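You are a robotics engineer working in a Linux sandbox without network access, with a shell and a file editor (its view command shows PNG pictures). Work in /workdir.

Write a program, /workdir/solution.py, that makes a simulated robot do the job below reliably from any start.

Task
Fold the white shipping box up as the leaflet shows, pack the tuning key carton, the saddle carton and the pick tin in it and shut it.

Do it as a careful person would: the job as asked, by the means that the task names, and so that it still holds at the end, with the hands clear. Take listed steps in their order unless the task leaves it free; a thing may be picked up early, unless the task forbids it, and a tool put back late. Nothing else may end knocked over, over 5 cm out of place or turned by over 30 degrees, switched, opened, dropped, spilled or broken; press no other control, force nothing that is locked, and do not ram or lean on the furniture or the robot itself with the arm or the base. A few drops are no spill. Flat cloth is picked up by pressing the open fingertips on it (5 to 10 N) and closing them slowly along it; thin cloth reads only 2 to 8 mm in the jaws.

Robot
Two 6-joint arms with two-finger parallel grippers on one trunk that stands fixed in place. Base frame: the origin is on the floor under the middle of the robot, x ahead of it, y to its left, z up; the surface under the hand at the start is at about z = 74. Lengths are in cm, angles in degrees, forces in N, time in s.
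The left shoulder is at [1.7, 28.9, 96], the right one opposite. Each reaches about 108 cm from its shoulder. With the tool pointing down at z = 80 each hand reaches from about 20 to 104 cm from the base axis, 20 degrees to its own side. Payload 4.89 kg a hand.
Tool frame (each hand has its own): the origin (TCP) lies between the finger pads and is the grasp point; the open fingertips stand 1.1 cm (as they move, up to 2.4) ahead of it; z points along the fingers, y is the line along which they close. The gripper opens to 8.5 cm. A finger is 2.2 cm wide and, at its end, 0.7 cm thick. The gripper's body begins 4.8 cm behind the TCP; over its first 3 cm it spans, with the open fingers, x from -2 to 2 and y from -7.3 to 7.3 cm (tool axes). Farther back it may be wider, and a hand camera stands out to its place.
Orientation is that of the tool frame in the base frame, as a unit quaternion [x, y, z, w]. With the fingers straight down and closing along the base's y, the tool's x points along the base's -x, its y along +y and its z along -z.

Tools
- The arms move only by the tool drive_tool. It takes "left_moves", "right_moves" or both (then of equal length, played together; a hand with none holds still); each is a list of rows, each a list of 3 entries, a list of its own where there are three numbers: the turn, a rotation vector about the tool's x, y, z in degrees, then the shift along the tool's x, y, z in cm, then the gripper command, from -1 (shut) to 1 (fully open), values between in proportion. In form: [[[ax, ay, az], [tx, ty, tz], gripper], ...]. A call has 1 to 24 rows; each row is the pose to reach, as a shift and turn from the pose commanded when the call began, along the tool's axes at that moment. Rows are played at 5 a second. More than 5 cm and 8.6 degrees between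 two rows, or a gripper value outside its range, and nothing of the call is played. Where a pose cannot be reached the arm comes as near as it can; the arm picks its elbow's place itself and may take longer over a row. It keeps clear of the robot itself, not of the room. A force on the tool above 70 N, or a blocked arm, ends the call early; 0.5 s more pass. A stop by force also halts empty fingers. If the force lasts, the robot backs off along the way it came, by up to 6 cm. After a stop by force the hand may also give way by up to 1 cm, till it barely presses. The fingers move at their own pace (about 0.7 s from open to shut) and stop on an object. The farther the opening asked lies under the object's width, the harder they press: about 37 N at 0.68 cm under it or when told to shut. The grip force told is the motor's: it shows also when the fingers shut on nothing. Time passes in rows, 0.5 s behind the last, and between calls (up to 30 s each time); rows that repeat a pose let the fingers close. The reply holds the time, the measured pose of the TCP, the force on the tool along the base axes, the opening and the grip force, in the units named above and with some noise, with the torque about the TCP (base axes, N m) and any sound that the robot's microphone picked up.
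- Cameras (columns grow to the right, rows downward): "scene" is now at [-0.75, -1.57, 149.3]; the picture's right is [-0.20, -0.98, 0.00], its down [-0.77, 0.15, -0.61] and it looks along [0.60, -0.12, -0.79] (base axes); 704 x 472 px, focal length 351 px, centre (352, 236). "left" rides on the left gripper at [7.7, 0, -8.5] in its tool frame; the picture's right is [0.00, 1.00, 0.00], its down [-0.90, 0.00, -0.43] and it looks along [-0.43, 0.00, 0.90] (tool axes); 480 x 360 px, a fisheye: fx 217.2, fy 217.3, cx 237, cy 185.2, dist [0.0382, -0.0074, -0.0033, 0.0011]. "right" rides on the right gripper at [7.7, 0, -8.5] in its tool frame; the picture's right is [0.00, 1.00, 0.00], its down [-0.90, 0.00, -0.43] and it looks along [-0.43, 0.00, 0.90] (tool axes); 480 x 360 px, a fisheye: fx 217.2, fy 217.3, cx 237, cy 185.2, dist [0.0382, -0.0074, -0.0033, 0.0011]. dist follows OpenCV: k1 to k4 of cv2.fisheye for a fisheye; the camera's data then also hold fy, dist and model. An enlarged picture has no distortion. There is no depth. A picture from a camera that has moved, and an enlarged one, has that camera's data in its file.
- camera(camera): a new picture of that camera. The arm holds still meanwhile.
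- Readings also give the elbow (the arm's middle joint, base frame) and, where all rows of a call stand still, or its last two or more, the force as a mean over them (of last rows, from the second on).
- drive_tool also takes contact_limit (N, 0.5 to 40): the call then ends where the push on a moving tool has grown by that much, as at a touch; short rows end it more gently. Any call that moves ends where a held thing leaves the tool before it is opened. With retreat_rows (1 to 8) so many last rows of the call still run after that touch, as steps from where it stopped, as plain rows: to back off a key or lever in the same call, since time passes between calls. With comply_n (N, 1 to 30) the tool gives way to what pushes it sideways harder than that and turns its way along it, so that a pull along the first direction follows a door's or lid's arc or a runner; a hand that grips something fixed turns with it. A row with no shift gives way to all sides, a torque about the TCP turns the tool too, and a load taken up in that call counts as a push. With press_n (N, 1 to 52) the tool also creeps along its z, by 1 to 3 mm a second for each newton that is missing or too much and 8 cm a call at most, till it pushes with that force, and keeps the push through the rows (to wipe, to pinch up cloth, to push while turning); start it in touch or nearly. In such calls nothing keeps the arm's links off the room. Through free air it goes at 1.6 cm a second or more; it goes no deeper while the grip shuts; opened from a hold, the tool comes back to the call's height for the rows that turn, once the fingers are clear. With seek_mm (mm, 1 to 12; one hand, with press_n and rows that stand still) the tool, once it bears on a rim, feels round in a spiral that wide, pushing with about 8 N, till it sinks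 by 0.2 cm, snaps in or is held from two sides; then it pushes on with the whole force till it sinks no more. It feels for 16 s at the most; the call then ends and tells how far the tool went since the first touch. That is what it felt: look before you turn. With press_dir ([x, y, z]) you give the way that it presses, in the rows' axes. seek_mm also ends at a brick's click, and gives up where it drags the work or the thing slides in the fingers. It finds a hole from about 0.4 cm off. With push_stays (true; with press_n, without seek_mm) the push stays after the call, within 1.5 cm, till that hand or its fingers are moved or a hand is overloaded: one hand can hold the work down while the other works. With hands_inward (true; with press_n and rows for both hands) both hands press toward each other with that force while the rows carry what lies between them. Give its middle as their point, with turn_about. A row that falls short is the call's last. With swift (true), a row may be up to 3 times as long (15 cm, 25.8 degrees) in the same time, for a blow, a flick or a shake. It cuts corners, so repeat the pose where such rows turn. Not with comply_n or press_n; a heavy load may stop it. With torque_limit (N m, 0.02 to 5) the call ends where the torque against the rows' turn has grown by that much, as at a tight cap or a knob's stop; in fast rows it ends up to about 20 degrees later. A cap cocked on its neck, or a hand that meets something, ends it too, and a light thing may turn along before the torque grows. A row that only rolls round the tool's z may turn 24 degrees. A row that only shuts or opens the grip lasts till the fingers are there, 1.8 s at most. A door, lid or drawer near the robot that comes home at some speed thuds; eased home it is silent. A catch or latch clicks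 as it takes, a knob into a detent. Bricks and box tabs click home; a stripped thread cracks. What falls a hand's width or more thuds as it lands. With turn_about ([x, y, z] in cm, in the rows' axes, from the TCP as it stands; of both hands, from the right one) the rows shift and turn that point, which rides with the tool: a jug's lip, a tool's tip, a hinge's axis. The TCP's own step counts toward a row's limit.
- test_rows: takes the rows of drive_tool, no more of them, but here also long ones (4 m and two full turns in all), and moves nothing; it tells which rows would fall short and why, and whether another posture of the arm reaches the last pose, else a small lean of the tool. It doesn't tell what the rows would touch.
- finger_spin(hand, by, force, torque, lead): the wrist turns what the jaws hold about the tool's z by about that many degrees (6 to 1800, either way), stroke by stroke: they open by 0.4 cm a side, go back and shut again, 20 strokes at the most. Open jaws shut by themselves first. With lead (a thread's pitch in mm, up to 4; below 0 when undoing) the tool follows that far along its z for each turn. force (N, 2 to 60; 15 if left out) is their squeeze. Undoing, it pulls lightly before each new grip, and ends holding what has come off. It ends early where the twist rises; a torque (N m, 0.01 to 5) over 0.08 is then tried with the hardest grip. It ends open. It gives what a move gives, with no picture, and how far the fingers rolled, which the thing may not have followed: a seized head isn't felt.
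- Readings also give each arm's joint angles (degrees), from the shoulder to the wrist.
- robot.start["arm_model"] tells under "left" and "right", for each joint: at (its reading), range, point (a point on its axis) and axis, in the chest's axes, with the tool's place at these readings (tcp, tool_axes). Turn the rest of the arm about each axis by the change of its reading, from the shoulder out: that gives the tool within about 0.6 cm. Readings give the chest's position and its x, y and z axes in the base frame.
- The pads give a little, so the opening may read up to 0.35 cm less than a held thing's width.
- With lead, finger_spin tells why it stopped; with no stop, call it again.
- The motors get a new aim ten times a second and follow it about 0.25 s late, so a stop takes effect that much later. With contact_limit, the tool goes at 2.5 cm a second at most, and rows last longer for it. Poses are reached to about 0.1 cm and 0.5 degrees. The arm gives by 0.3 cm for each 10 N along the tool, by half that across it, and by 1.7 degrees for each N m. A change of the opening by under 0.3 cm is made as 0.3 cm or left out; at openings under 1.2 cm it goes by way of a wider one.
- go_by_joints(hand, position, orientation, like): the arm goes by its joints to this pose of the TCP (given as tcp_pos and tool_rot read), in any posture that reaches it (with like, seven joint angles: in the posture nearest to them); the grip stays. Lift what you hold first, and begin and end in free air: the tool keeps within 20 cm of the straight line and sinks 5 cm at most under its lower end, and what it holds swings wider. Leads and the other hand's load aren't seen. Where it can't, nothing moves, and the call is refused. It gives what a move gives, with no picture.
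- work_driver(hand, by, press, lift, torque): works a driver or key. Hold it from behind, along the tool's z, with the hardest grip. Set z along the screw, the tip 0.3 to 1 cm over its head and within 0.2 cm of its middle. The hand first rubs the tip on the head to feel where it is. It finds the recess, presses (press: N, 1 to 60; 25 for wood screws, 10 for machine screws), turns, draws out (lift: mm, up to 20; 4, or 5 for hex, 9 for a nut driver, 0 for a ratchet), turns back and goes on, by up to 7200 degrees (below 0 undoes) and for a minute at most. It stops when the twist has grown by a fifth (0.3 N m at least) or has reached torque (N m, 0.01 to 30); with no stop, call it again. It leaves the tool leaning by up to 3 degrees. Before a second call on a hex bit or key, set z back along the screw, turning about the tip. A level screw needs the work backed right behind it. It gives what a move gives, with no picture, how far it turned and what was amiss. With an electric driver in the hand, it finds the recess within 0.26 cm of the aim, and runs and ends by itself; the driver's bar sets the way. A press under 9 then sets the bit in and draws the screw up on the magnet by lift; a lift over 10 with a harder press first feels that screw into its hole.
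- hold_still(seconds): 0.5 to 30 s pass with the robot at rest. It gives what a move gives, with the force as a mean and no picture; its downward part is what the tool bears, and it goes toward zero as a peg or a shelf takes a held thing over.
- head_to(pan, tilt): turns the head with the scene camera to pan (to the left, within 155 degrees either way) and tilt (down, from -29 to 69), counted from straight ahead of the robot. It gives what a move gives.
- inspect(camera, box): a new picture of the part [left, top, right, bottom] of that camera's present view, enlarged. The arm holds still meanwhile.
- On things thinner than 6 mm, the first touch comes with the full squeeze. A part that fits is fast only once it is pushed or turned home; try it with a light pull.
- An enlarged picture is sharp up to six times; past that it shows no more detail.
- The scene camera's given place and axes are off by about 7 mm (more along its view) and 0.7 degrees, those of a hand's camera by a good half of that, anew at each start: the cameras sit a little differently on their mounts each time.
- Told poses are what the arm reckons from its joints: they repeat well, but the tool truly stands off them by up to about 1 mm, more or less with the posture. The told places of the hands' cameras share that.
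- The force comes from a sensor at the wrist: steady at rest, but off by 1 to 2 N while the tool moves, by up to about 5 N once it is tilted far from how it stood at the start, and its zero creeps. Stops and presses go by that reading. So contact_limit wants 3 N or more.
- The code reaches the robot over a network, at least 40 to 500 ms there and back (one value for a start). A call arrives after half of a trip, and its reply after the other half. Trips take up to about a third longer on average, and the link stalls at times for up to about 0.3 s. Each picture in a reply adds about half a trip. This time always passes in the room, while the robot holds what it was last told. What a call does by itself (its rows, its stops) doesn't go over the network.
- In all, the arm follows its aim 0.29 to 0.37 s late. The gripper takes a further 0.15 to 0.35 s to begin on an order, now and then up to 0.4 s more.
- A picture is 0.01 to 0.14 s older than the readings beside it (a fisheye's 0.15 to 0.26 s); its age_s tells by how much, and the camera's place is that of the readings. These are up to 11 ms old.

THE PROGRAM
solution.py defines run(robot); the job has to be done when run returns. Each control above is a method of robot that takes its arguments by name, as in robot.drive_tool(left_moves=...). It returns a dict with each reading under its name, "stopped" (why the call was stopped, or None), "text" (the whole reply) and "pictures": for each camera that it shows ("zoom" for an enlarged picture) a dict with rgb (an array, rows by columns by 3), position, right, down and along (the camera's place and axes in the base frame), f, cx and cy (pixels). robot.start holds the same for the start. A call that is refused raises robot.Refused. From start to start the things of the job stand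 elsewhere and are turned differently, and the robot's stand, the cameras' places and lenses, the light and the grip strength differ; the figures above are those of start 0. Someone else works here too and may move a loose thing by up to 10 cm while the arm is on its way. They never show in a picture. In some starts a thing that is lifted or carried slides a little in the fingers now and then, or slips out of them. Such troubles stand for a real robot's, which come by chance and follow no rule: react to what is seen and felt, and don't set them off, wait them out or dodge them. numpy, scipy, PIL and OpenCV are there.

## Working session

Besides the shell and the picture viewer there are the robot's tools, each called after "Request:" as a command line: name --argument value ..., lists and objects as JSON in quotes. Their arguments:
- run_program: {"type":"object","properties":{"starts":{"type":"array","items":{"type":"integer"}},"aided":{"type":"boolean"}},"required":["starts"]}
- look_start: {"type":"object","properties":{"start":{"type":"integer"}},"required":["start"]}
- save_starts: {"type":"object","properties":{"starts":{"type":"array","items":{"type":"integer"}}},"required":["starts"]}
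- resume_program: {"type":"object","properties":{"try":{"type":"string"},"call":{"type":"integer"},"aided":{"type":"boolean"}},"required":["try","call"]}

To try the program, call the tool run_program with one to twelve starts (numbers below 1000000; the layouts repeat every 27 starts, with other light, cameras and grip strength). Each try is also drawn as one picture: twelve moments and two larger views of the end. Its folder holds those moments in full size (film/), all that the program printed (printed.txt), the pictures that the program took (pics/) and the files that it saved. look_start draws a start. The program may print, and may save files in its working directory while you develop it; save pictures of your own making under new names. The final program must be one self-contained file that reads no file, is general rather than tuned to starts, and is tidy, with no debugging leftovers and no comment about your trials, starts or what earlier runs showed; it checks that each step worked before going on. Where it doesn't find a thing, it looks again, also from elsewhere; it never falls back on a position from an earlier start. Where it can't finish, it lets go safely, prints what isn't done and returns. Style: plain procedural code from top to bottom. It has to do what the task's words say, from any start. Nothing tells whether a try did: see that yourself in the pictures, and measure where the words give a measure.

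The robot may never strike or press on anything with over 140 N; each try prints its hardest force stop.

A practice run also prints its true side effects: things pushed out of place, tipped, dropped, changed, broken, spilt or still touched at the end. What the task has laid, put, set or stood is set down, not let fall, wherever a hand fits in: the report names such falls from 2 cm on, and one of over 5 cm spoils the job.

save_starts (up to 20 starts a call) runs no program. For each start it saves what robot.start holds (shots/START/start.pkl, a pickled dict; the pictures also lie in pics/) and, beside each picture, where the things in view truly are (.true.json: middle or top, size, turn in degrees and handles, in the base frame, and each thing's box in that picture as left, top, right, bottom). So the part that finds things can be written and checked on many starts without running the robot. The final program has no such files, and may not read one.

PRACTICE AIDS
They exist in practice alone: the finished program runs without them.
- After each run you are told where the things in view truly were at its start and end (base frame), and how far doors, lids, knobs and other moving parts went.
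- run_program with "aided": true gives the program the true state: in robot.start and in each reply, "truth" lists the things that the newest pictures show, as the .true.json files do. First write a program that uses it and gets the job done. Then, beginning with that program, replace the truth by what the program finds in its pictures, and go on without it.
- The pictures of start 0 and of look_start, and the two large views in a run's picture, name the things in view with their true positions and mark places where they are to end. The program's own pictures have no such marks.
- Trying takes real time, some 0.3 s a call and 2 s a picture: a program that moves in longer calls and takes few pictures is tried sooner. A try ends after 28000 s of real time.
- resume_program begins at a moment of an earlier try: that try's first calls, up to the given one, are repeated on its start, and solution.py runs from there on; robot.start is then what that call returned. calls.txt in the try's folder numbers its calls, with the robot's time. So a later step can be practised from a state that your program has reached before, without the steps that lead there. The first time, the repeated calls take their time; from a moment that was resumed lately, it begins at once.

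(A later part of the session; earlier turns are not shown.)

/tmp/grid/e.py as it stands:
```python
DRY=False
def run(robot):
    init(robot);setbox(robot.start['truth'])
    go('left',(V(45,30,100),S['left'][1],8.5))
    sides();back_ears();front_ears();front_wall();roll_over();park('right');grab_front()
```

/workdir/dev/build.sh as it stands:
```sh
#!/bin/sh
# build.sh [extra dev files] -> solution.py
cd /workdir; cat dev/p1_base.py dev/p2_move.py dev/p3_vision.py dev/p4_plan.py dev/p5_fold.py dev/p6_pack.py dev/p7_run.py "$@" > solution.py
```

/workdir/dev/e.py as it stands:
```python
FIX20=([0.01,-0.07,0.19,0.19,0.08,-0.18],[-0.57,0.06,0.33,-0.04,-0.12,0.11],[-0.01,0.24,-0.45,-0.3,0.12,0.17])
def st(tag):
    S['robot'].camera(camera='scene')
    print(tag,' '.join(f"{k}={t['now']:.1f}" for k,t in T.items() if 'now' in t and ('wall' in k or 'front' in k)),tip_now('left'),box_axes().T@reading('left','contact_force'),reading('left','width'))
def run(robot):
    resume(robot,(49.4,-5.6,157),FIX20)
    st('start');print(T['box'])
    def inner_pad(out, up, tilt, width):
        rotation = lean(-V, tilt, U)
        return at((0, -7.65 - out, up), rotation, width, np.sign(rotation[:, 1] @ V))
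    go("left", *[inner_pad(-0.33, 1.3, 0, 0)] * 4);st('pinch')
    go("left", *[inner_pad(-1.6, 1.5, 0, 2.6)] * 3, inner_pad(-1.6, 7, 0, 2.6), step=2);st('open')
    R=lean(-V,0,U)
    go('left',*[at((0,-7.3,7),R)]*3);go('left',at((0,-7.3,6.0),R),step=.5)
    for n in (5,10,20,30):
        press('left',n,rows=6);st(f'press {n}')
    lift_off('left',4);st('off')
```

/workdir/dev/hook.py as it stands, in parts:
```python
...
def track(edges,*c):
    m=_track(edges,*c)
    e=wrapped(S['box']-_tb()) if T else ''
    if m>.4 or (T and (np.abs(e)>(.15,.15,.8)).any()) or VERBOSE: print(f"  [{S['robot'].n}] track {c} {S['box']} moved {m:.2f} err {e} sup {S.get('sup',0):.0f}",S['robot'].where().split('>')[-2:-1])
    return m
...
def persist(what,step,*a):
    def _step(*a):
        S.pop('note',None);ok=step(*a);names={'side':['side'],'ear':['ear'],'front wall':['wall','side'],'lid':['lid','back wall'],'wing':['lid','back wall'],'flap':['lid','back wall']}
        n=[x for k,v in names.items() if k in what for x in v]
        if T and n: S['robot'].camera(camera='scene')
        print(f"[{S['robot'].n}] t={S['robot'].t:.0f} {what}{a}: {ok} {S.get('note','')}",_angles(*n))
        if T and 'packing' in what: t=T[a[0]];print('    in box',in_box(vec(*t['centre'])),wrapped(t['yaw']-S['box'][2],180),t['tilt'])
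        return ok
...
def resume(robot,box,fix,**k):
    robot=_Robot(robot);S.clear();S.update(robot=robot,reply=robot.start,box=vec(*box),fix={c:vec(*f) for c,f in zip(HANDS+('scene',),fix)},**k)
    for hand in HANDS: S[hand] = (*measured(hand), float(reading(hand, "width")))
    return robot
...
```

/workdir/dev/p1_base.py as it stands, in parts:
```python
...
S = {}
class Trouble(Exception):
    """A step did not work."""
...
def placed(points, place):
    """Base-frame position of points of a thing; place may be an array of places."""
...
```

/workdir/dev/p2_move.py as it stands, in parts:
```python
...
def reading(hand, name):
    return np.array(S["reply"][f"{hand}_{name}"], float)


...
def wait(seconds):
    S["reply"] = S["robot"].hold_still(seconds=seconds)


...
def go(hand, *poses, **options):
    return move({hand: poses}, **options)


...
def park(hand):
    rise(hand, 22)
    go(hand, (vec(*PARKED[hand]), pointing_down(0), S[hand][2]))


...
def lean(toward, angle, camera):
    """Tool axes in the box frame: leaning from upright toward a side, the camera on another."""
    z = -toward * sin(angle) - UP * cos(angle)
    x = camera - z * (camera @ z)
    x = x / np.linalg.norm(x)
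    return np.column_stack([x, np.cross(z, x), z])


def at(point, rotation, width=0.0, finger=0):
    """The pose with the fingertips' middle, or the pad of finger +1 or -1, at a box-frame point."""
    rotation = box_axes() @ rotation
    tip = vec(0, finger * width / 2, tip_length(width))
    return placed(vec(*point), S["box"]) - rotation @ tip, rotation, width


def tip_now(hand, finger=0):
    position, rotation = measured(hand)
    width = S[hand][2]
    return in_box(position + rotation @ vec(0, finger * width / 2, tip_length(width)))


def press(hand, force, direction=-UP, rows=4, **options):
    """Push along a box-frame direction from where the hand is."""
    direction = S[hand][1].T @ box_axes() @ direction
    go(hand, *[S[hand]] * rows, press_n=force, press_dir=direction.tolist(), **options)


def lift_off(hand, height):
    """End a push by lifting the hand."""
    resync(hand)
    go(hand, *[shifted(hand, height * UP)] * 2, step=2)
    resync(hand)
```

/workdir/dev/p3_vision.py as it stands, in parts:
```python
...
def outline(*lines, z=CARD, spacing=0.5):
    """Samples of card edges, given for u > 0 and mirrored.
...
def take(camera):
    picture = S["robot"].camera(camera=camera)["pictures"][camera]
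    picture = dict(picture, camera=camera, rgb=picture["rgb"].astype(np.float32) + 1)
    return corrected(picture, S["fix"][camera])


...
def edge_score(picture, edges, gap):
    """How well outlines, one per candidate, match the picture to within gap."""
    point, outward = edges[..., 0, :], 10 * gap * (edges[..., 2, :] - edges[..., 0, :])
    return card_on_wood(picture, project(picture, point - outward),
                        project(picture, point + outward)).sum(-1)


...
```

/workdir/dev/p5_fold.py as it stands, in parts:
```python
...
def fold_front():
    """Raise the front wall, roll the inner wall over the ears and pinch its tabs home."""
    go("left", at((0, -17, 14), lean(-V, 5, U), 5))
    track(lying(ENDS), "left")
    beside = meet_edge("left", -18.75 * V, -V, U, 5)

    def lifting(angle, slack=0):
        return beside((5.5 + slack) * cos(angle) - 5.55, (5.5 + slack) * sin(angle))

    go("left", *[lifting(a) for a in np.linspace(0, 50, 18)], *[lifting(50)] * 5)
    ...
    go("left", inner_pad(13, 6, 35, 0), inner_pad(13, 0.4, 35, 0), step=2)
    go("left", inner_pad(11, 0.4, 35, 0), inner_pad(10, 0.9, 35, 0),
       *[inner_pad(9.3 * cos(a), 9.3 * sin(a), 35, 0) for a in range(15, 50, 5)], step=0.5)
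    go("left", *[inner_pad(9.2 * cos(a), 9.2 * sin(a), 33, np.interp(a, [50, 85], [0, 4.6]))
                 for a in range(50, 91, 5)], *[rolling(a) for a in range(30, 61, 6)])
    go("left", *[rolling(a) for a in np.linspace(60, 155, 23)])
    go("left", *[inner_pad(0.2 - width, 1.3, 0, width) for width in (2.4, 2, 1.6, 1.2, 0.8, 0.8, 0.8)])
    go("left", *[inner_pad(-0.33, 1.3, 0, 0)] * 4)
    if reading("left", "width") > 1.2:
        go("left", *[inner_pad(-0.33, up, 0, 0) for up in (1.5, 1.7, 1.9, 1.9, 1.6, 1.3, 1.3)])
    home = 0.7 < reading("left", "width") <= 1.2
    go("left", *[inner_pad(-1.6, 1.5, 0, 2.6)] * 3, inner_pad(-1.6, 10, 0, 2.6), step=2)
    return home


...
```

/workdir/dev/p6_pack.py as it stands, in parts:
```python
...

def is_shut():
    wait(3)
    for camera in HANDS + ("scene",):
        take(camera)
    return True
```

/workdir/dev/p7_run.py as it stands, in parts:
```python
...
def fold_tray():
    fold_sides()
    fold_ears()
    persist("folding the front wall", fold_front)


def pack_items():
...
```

Request:
resume_program --try "038_start20" --call 211 --aided true

```text
start 20: the program ran to its end; ended at 371 s after 17 calls; force stops 0; side effects: po box is still touched; picture: runs/039_start20/film.png
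truly, at the start (base frame, cm): white shipping box middle [64.4, -13.1, 74.1], turned 83.0 degrees; tuning key carton middle [69.1, 9.5, 75.2], turned -20.0 degrees; white shipping box inside top [64.2, -13.1, 74.3], turned 83.0 degrees; saddle carton middle [96.0, 12.9, 75.0], turned 6.0 degrees; pick tin middle [86.0, 13.1, 74.9], turned 116.0 degrees; white shipping box left side middle [63.1, -23.9, 74.1], turned to -0.0 degrees (shut 90.0, open 0.0); white shipping box left back ear middle [52.9, -22.6, 74.1], turned to 0.0 degrees (shut 90.0, open 0.0); folded yellow t-shirt middle [65.2, 35.5, 77.1], turned -89.0 degrees; white shipping box back wall middle [54.2, -11.9, 74.1], turned to -0.0 degrees (shut 90.0, open 0.0); folded yellow t-shirt middle [65.5, 35.9, 75.0], turned -91.0 degrees; white shipping box left front ear middle [73.2, -25.1, 74.1], turned to -0.0 degrees (shut 90.0, open 0.0); white shipping box left lid wing middle [42.9, -20.3, 74.1], turned to 0.0 degrees (shut 90.0, open 0.0); white shipping box front wall middle [74.6, -14.4, 74.1], turned to -0.0 degrees (shut 90.0, open 0.0); white shipping box lid middle [44.4, -10.7, 74.1], turned to 0.0 degrees (shut 90.0, open 0.0); white shipping box wall top middle [77.6, -14.8, 74.1], turned to -0.0 degrees (shut 90.0, open 0.0); black power plug middle [64.4, -45.8, 74.6], turned -90.0 degrees
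truly, at the end (base frame, cm): white shipping box middle [49.5, -5.5, 74.1], turned 157.0 degrees; tuning key carton middle [69.1, 9.5, 75.2], turned -20.0 degrees; white shipping box inside top [49.4, -5.6, 74.3], turned 157.0 degrees; saddle carton middle [96.0, 12.9, 75.0], turned 6.0 degrees; pick tin middle [86.0, 13.1, 74.9], turned 116.0 degrees; white shipping box inner wall middle [53.0, 2.6, 80.0], turned to 51.1 degrees (shut 90.0, open 0.0); white shipping box left back ear middle [51.3, -14.6, 76.8], turned to 83.9 degrees (shut 90.0, open 0.0); white shipping box right back ear middle [41.7, -10.4, 76.8], turned to 84.3 degrees (shut 90.0, open 0.0); white shipping box back wall middle [45.4, -15.0, 74.2], turned to 0.0 degrees (shut 90.0, open 0.0); white shipping box wall top middle [53.9, 4.8, 78.4], turned to 52.9 degrees (shut 90.0, open 0.0); white shipping box front wall middle [53.2, 3.2, 76.1], turned to 47.8 degrees (shut 90.0, open 0.0); white shipping box left side middle [57.0, -8.7, 76.8], turned to 90.0 degrees (shut 90.0, open 0.0); white shipping box right side middle [42.0, -2.3, 76.8], turned to 90.2 degrees (shut 90.0, open 0.0); white shipping box right front ear middle [47.6, 3.4, 76.8], turned to 87.3 degrees (shut 90.0, open 0.0); white shipping box left front ear middle [57.2, -0.7, 76.8], turned to 87.0 degrees (shut 90.0, open 0.0); white shipping box lid middle [41.6, -24.0, 74.2], turned to -0.1 degrees (shut 90.0, open 0.0)
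truly, parts that move: white shipping box left side turns from 90 (shut) to 0 (open) degrees: -0 at the start, -0 to 151.3 on the way, 90 at the end; white shipping box left back ear turns from 90 (shut) to 0 (open) degrees: 0 at the start, -46.2 to 145.7 on the way, 83.9 at the end; white shipping box back wall turns from 90 (shut) to 0 (open) degrees: -0 at the start, -0 to -0 on the way, 0 at the end; white shipping box left front ear turns from 90 (shut) to 0 (open) degrees: -0 at the start, -46.3 to 146.8 on the way, 87 at the end; white shipping box left lid wing turns from 90 (shut) to 0 (open) degrees: 0 at the start, 0 to 0 on the way, 0 at the end; white shipping box front wall turns from 90 (shut) to 0 (open) degrees: -0 at the start, -0 to 90.5 on the way, 47.8 at the end; white shipping box lid turns from 90 (shut) to 0 (open) degrees: 0 at the start, -0.1 to 0 on the way, -0.1 at the end; white shipping box wall top turns from 90 (shut) to 0 (open) degrees: -0 at the start, -0 to 96.9 on the way, 52.9 at the end
start inner wall=87.4 front wall=88.8 wall top=80.2 left front ear=89.6 right front ear=89.6 back wall=0.0 [-0.19 -6.93  1.61] [ 0.05 10.89  7.8 ] 1.8
{'name': 'white shipping box', 'centre': [49.5, -5.5, 74.1], 'size': [16.3, 15.3, 0.3], 'yaw': 157.0, 'tilt': 0, 'foot_top_z': [74.0, 74.3], 'time': 0}
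pinch inner wall=93.2 front wall=89.0 wall top=76.6 left front ear=89.6 right front ear=89.6 back wall=0.0 [-0.18 -7.11  1.63] [-2.44 16.24 14.4 ] 1.68
open inner wall=53.5 front wall=56.8 wall top=53.9 left front ear=87.7 right front ear=87.9 back wall=0.0 [ 0.02 -7.68  6.68] [-0.63 -0.81  0.4 ] 2.57
press 5 inner wall=59.3 front wall=47.6 wall top=61.4 left front ear=87.0 right front ear=87.2 back wall=0.0 [ 0.02 -7.33  5.65] [ 1.72 -0.47  5.3 ] 0.0
press 10 inner wall=59.9 front wall=47.8 wall top=61.4 left front ear=87.5 right front ear=87.5 back wall=0.0 [ 0.04 -7.28  5.59] [ 3.73 -0.59 10.7 ] 0.0
press 20 inner wall=60.0 front wall=47.7 wall top=61.4 left front ear=87.5 right front ear=87.5 back wall=0.0 [ 0.02 -7.29  5.56] [ 6.02 -1.14 19.9 ] 0.0
press 30 inner wall=60.8 front wall=47.8 wall top=60.7 left front ear=88.6 right front ear=88.6 back wall=0.0 [ 0.02 -7.27  5.54] [ 6.32 -2.1  28.9 ] 0.0
off inner wall=51.1 front wall=47.8 wall top=52.9 left front ear=87.0 right front ear=87.3 back wall=0.0 [-0.01 -7.32  8.31] [-0.95 -0.08 -0.3 ] 0.0
```

```bash
cd /workdir && python3 - <<'EOF'
s=open('dev/e.py').read()
s=s.replace('''st('pinch')
''','''st('pinch')
    go("left", *[inner_pad(-0.33, up, 0, 0) for up in (1.5, 1.7, 1.9, 1.9, 1.6, 1.3, 1.3)]);st('wiggle')
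''')
open('dev/e.py','w').write(s)
EOF
dev/build.sh dev/hook.py dev/e.py
```

```text
(no output)
```

Request:
resume_program --try "038_start20" --call 211 --aided true

```text
start 20: the program ran to its end; ended at 373 s after 19 calls; force stops 0; side effects: po box is still touched; picture: runs/040_start20/film.png
truly, at the start (base frame, cm): white shipping box middle [64.4, -13.1, 74.1], turned 83.0 degrees; tuning key carton middle [69.1, 9.5, 75.2], turned -20.0 degrees; white shipping box inside top [64.2, -13.1, 74.3], turned 83.0 degrees; saddle carton middle [96.0, 12.9, 75.0], turned 6.0 degrees; pick tin middle [86.0, 13.1, 74.9], turned 116.0 degrees; white shipping box left side middle [63.1, -23.9, 74.1], turned to -0.0 degrees (shut 90.0, open 0.0); white shipping box left back ear middle [52.9, -22.6, 74.1], turned to 0.0 degrees (shut 90.0, open 0.0); folded yellow t-shirt middle [65.2, 35.5, 77.1], turned -89.0 degrees; white shipping box back wall middle [54.2, -11.9, 74.1], turned to -0.0 degrees (shut 90.0, open 0.0); folded yellow t-shirt middle [65.5, 35.9, 75.0], turned -91.0 degrees; white shipping box left front ear middle [73.2, -25.1, 74.1], turned to -0.0 degrees (shut 90.0, open 0.0); white shipping box left lid wing middle [42.9, -20.3, 74.1], turned to 0.0 degrees (shut 90.0, open 0.0); white shipping box front wall middle [74.6, -14.4, 74.1], turned to -0.0 degrees (shut 90.0, open 0.0); white shipping box lid middle [44.4, -10.7, 74.1], turned to 0.0 degrees (shut 90.0, open 0.0); white shipping box wall top middle [77.6, -14.8, 74.1], turned to -0.0 degrees (shut 90.0, open 0.0); black power plug middle [64.4, -45.8, 74.6], turned -90.0 degrees
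truly, at the end (base frame, cm): white shipping box middle [49.5, -5.4, 74.1], turned 157.0 degrees; tuning key carton middle [69.1, 9.5, 75.2], turned -20.0 degrees; white shipping box inside top [49.4, -5.6, 74.3], turned 157.0 degrees; saddle carton middle [96.0, 12.9, 75.0], turned 6.0 degrees; white shipping box wall top middle [52.4, 1.3, 79.4], turned to 94.5 degrees (shut 90.0, open 0.0); white shipping box left back ear middle [51.3, -14.5, 76.8], turned to 83.9 degrees (shut 90.0, open 0.0); white shipping box right back ear middle [41.7, -10.4, 76.8], turned to 84.3 degrees (shut 90.0, open 0.0); white shipping box back wall middle [45.5, -15.0, 74.2], turned to 0.0 degrees (shut 90.0, open 0.0); white shipping box front wall middle [52.5, 1.6, 76.8], turned to 89.5 degrees (shut 90.0, open 0.0); white shipping box inner wall middle [52.2, 1.0, 76.8], turned to 84.7 degrees (shut 90.0, open 0.0); white shipping box left side middle [57.0, -8.6, 76.8], turned to 90.5 degrees (shut 90.0, open 0.0); white shipping box right side middle [42.0, -2.3, 76.8], turned to 90.5 degrees (shut 90.0, open 0.0); white shipping box right front ear middle [47.6, 3.3, 76.8], turned to 89.6 degrees (shut 90.0, open 0.0); white shipping box lid middle [41.6, -24.0, 74.2], turned to -0.0 degrees (shut 90.0, open 0.0); white shipping box left lid wing middle [50.4, -28.1, 74.2], turned to 0.0 degrees (shut 90.0, open 0.0); white shipping box right lid wing middle [32.5, -20.5, 74.2], turned to 0.2 degrees (shut 90.0, open 0.0)
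truly, parts that move: white shipping box left side turns from 90 (shut) to 0 (open) degrees: -0 at the start, -0 to 90.5 on the way, 90.5 at the end; white shipping box left back ear turns from 90 (shut) to 0 (open) degrees: 0 at the start, 0 to 83.9 on the way, 83.9 at the end; white shipping box back wall turns from 90 (shut) to 0 (open) degrees: -0 at the start, -0 to -0 on the way, 0 at the end; white shipping box left front ear turns from 90 (shut) to 0 (open) degrees: -0 at the start, -0 to -0 on the way, -0 at the end; white shipping box left lid wing turns from 90 (shut) to 0 (open) degrees: 0 at the start, 0 to 0 on the way, 0 at the end; white shipping box front wall turns from 90 (shut) to 0 (open) degrees: -0 at the start, -0 to 90 on the way, 89.5 at the end; white shipping box lid turns from 90 (shut) to 0 (open) degrees: 0 at the start, 0 to 0 on the way, -0 at the end; white shipping box wall top turns from 90 (shut) to 0 (open) degrees: -0 at the start, -0 to 94.5 on the way, 94.5 at the end
start inner wall=87.4 front wall=88.8 wall top=80.2 right front ear=89.6 back wall=0.0 [-0.19 -6.93  1.61] [ 0.05 10.89  7.8 ] 1.8
{'name': 'white shipping box', 'centre': [49.5, -5.5, 74.1], 'size': [16.3, 15.3, 0.3], 'yaw': 157.0, 'tilt': 0, 'foot_top_z': [74.0, 74.3], 'time': 0}
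pinch inner wall=93.2 front wall=89.0 wall top=76.6 right front ear=89.6 back wall=0.0 [-0.18 -7.11  1.63] [-2.44 16.24 14.4 ] 1.68
wiggle inner wall=105.1 front wall=90.0 wall top=75.2 right front ear=89.6 back wall=0.0 [-0.11 -7.5   1.62] [ 0.55  6.64 14.4 ] 0.95
open inner wall=100.5 front wall=89.6 wall top=78.6 right front ear=89.6 back wall=0.0 [ 0.02 -7.72  6.66] [-0.06 -0.89  0.3 ] 2.57
    [10]  heard: click, click press:232
press 5 inner wall=98.3 front wall=89.6 wall top=80.8 right front ear=89.6 back wall=0.0 [ 0.01 -7.28  5.69] [ 0.51 -0.44  4.9 ] 0.0
press 10 inner wall=98.3 front wall=89.6 wall top=80.8 right front ear=89.6 back wall=0.0 [ 0.01 -7.27  5.67] [ 1.76 -0.56  9.2 ] 0.0
press 20 inner wall=90.5 front wall=89.5 wall top=88.7 right front ear=89.6 back wall=0.0 [ 0.02 -7.23  5.56] [ 6.85 -0.02 19.2 ] 0.0
press 30 inner wall=84.7 front wall=89.8 wall top=94.5 right front ear=89.6 back wall=0.0 [-0.  -7.2  5.5] [ 6.27  0.6  28.  ] 0.0
off inner wall=84.7 front wall=89.5 wall top=94.5 right front ear=89.6 back wall=0.0 [-0.03 -7.35  8.29] [-0.74 -0.31  0.4 ] 0.0
```

```bash
cd /workdir && python3 - <<'EOF'
def sub(f,a,b,n=1):
    s=open(f).read();assert s.count(a)>=1,(f,a);open(f,'w').write(s.replace(a,b,n))
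sub('dev/p5_fold.py','''    if reading("left", "width") > 1.2:
        go("left", *[inner_pad(-0.33, up, 0, 0) for up in (1.5, 1.7, 1.9, 1.9, 1.6, 1.3, 1.3)])
    home = 0.7 < reading("left", "width") <= 1.2
    go("left", *[inner_pad(-1.6, 1.5, 0, 2.6)] * 3, inner_pad(-1.6, 10, 0, 2.6), step=2)
    return home
''','''    for lift in (0.6, 0.8, 1.0):
        if reading("left", "width") > 1.2:
            go("left", *[inner_pad(-0.33, 1.3 + share * lift, 0, 0) for share in (0.33, 0.67, 1, 1, 0.5, 0, 0)])
    thickness = reading("left", "width")
    go("left", *[inner_pad(-1.6, 1.5, 0, 2.6)] * 3, inner_pad(-1.6, 8, 0, 2.6), step=2)
    if thickness > 1.2:
        raise Trouble("the tabs do not go into their slots")
    return thickness > 0.7


def click_tabs():
    """Press the top of the front wall down until it is square and its tabs are home."""
    rotation = lean(-V, 0, U)
    go("left", *[at((0, -7.3, 7.5), rotation)] * 3)
    go("left", at((0, -7.3, 6), rotation), step=0.5)
    press("left", 8, rows=5)
    press("left", 20, rows=6)
    height = tip_now("left")[2]
    lift_off("left", 4)
    return 5.3 < height < 5.8
''')
sub('dev/p5_fold.py','roll the inner wall over the ears and pinch its tabs home','roll the inner wall over the ears and pinch its tabs into the slots')
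sub('dev/p7_run.py','''fold_front)
''','''fold_front)
    persist("pressing the tabs home", click_tabs)
''')
s=open('dev/p6_pack.py').read()
a=s.index('def is_shut')
s=s[:a]+'''def is_shut():
    """Whether the lid stays down: seen aslant, nothing stands out past the far wall or the front wall."""
    go("left", at((0, -12, 16), lean(V, 0, U), 8.5))
    park("right")
    go("left", at((6, 0, 14), lean(V, 0, U), 8.5))
    wait(5)
    track(tray, "left", "scene")
    picture = take("left")
    far = outline([(8.1, -7), (8.1, -2)], z=5.45)
    front = outline([(0, -7.7), (5, -7.7)], z=5.6)
    S["note"] = [edge_score(picture, placed(edges, S["box"]), 1) / len(edges) for edges in (far[len(far) // 2:], front)]
    return min(S["note"]) > 0.5


'''
open('dev/p6_pack.py','w').write(s)
sub('dev/hook.py',"'front wall':['wall','side'],","'front wall':['wall','side'],'tabs':['wall'],")
sub('dev/hook.py',"'lid':['lid','back wall'],","'lid':['lid','back wall'],'shutting':['wall','side'],")
EOF
dev/build.sh dev/hook.py && python3 dev/dry2.py "fold_sides();fold_ears();fold_front();click_tabs()" 60 -26 180 55 -27 162 49 -5 174 59 -3 176 2>&1 | tail -30
```

```text
(60.0, -26.0, 180.0) t=236 calls=91
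(55.0, -27.0, 162.0) t=236 calls=91
(49.0, -5.0, 174.0) t=235 calls=91
(59.0, -3.0, 176.0) t=235 calls=91
```

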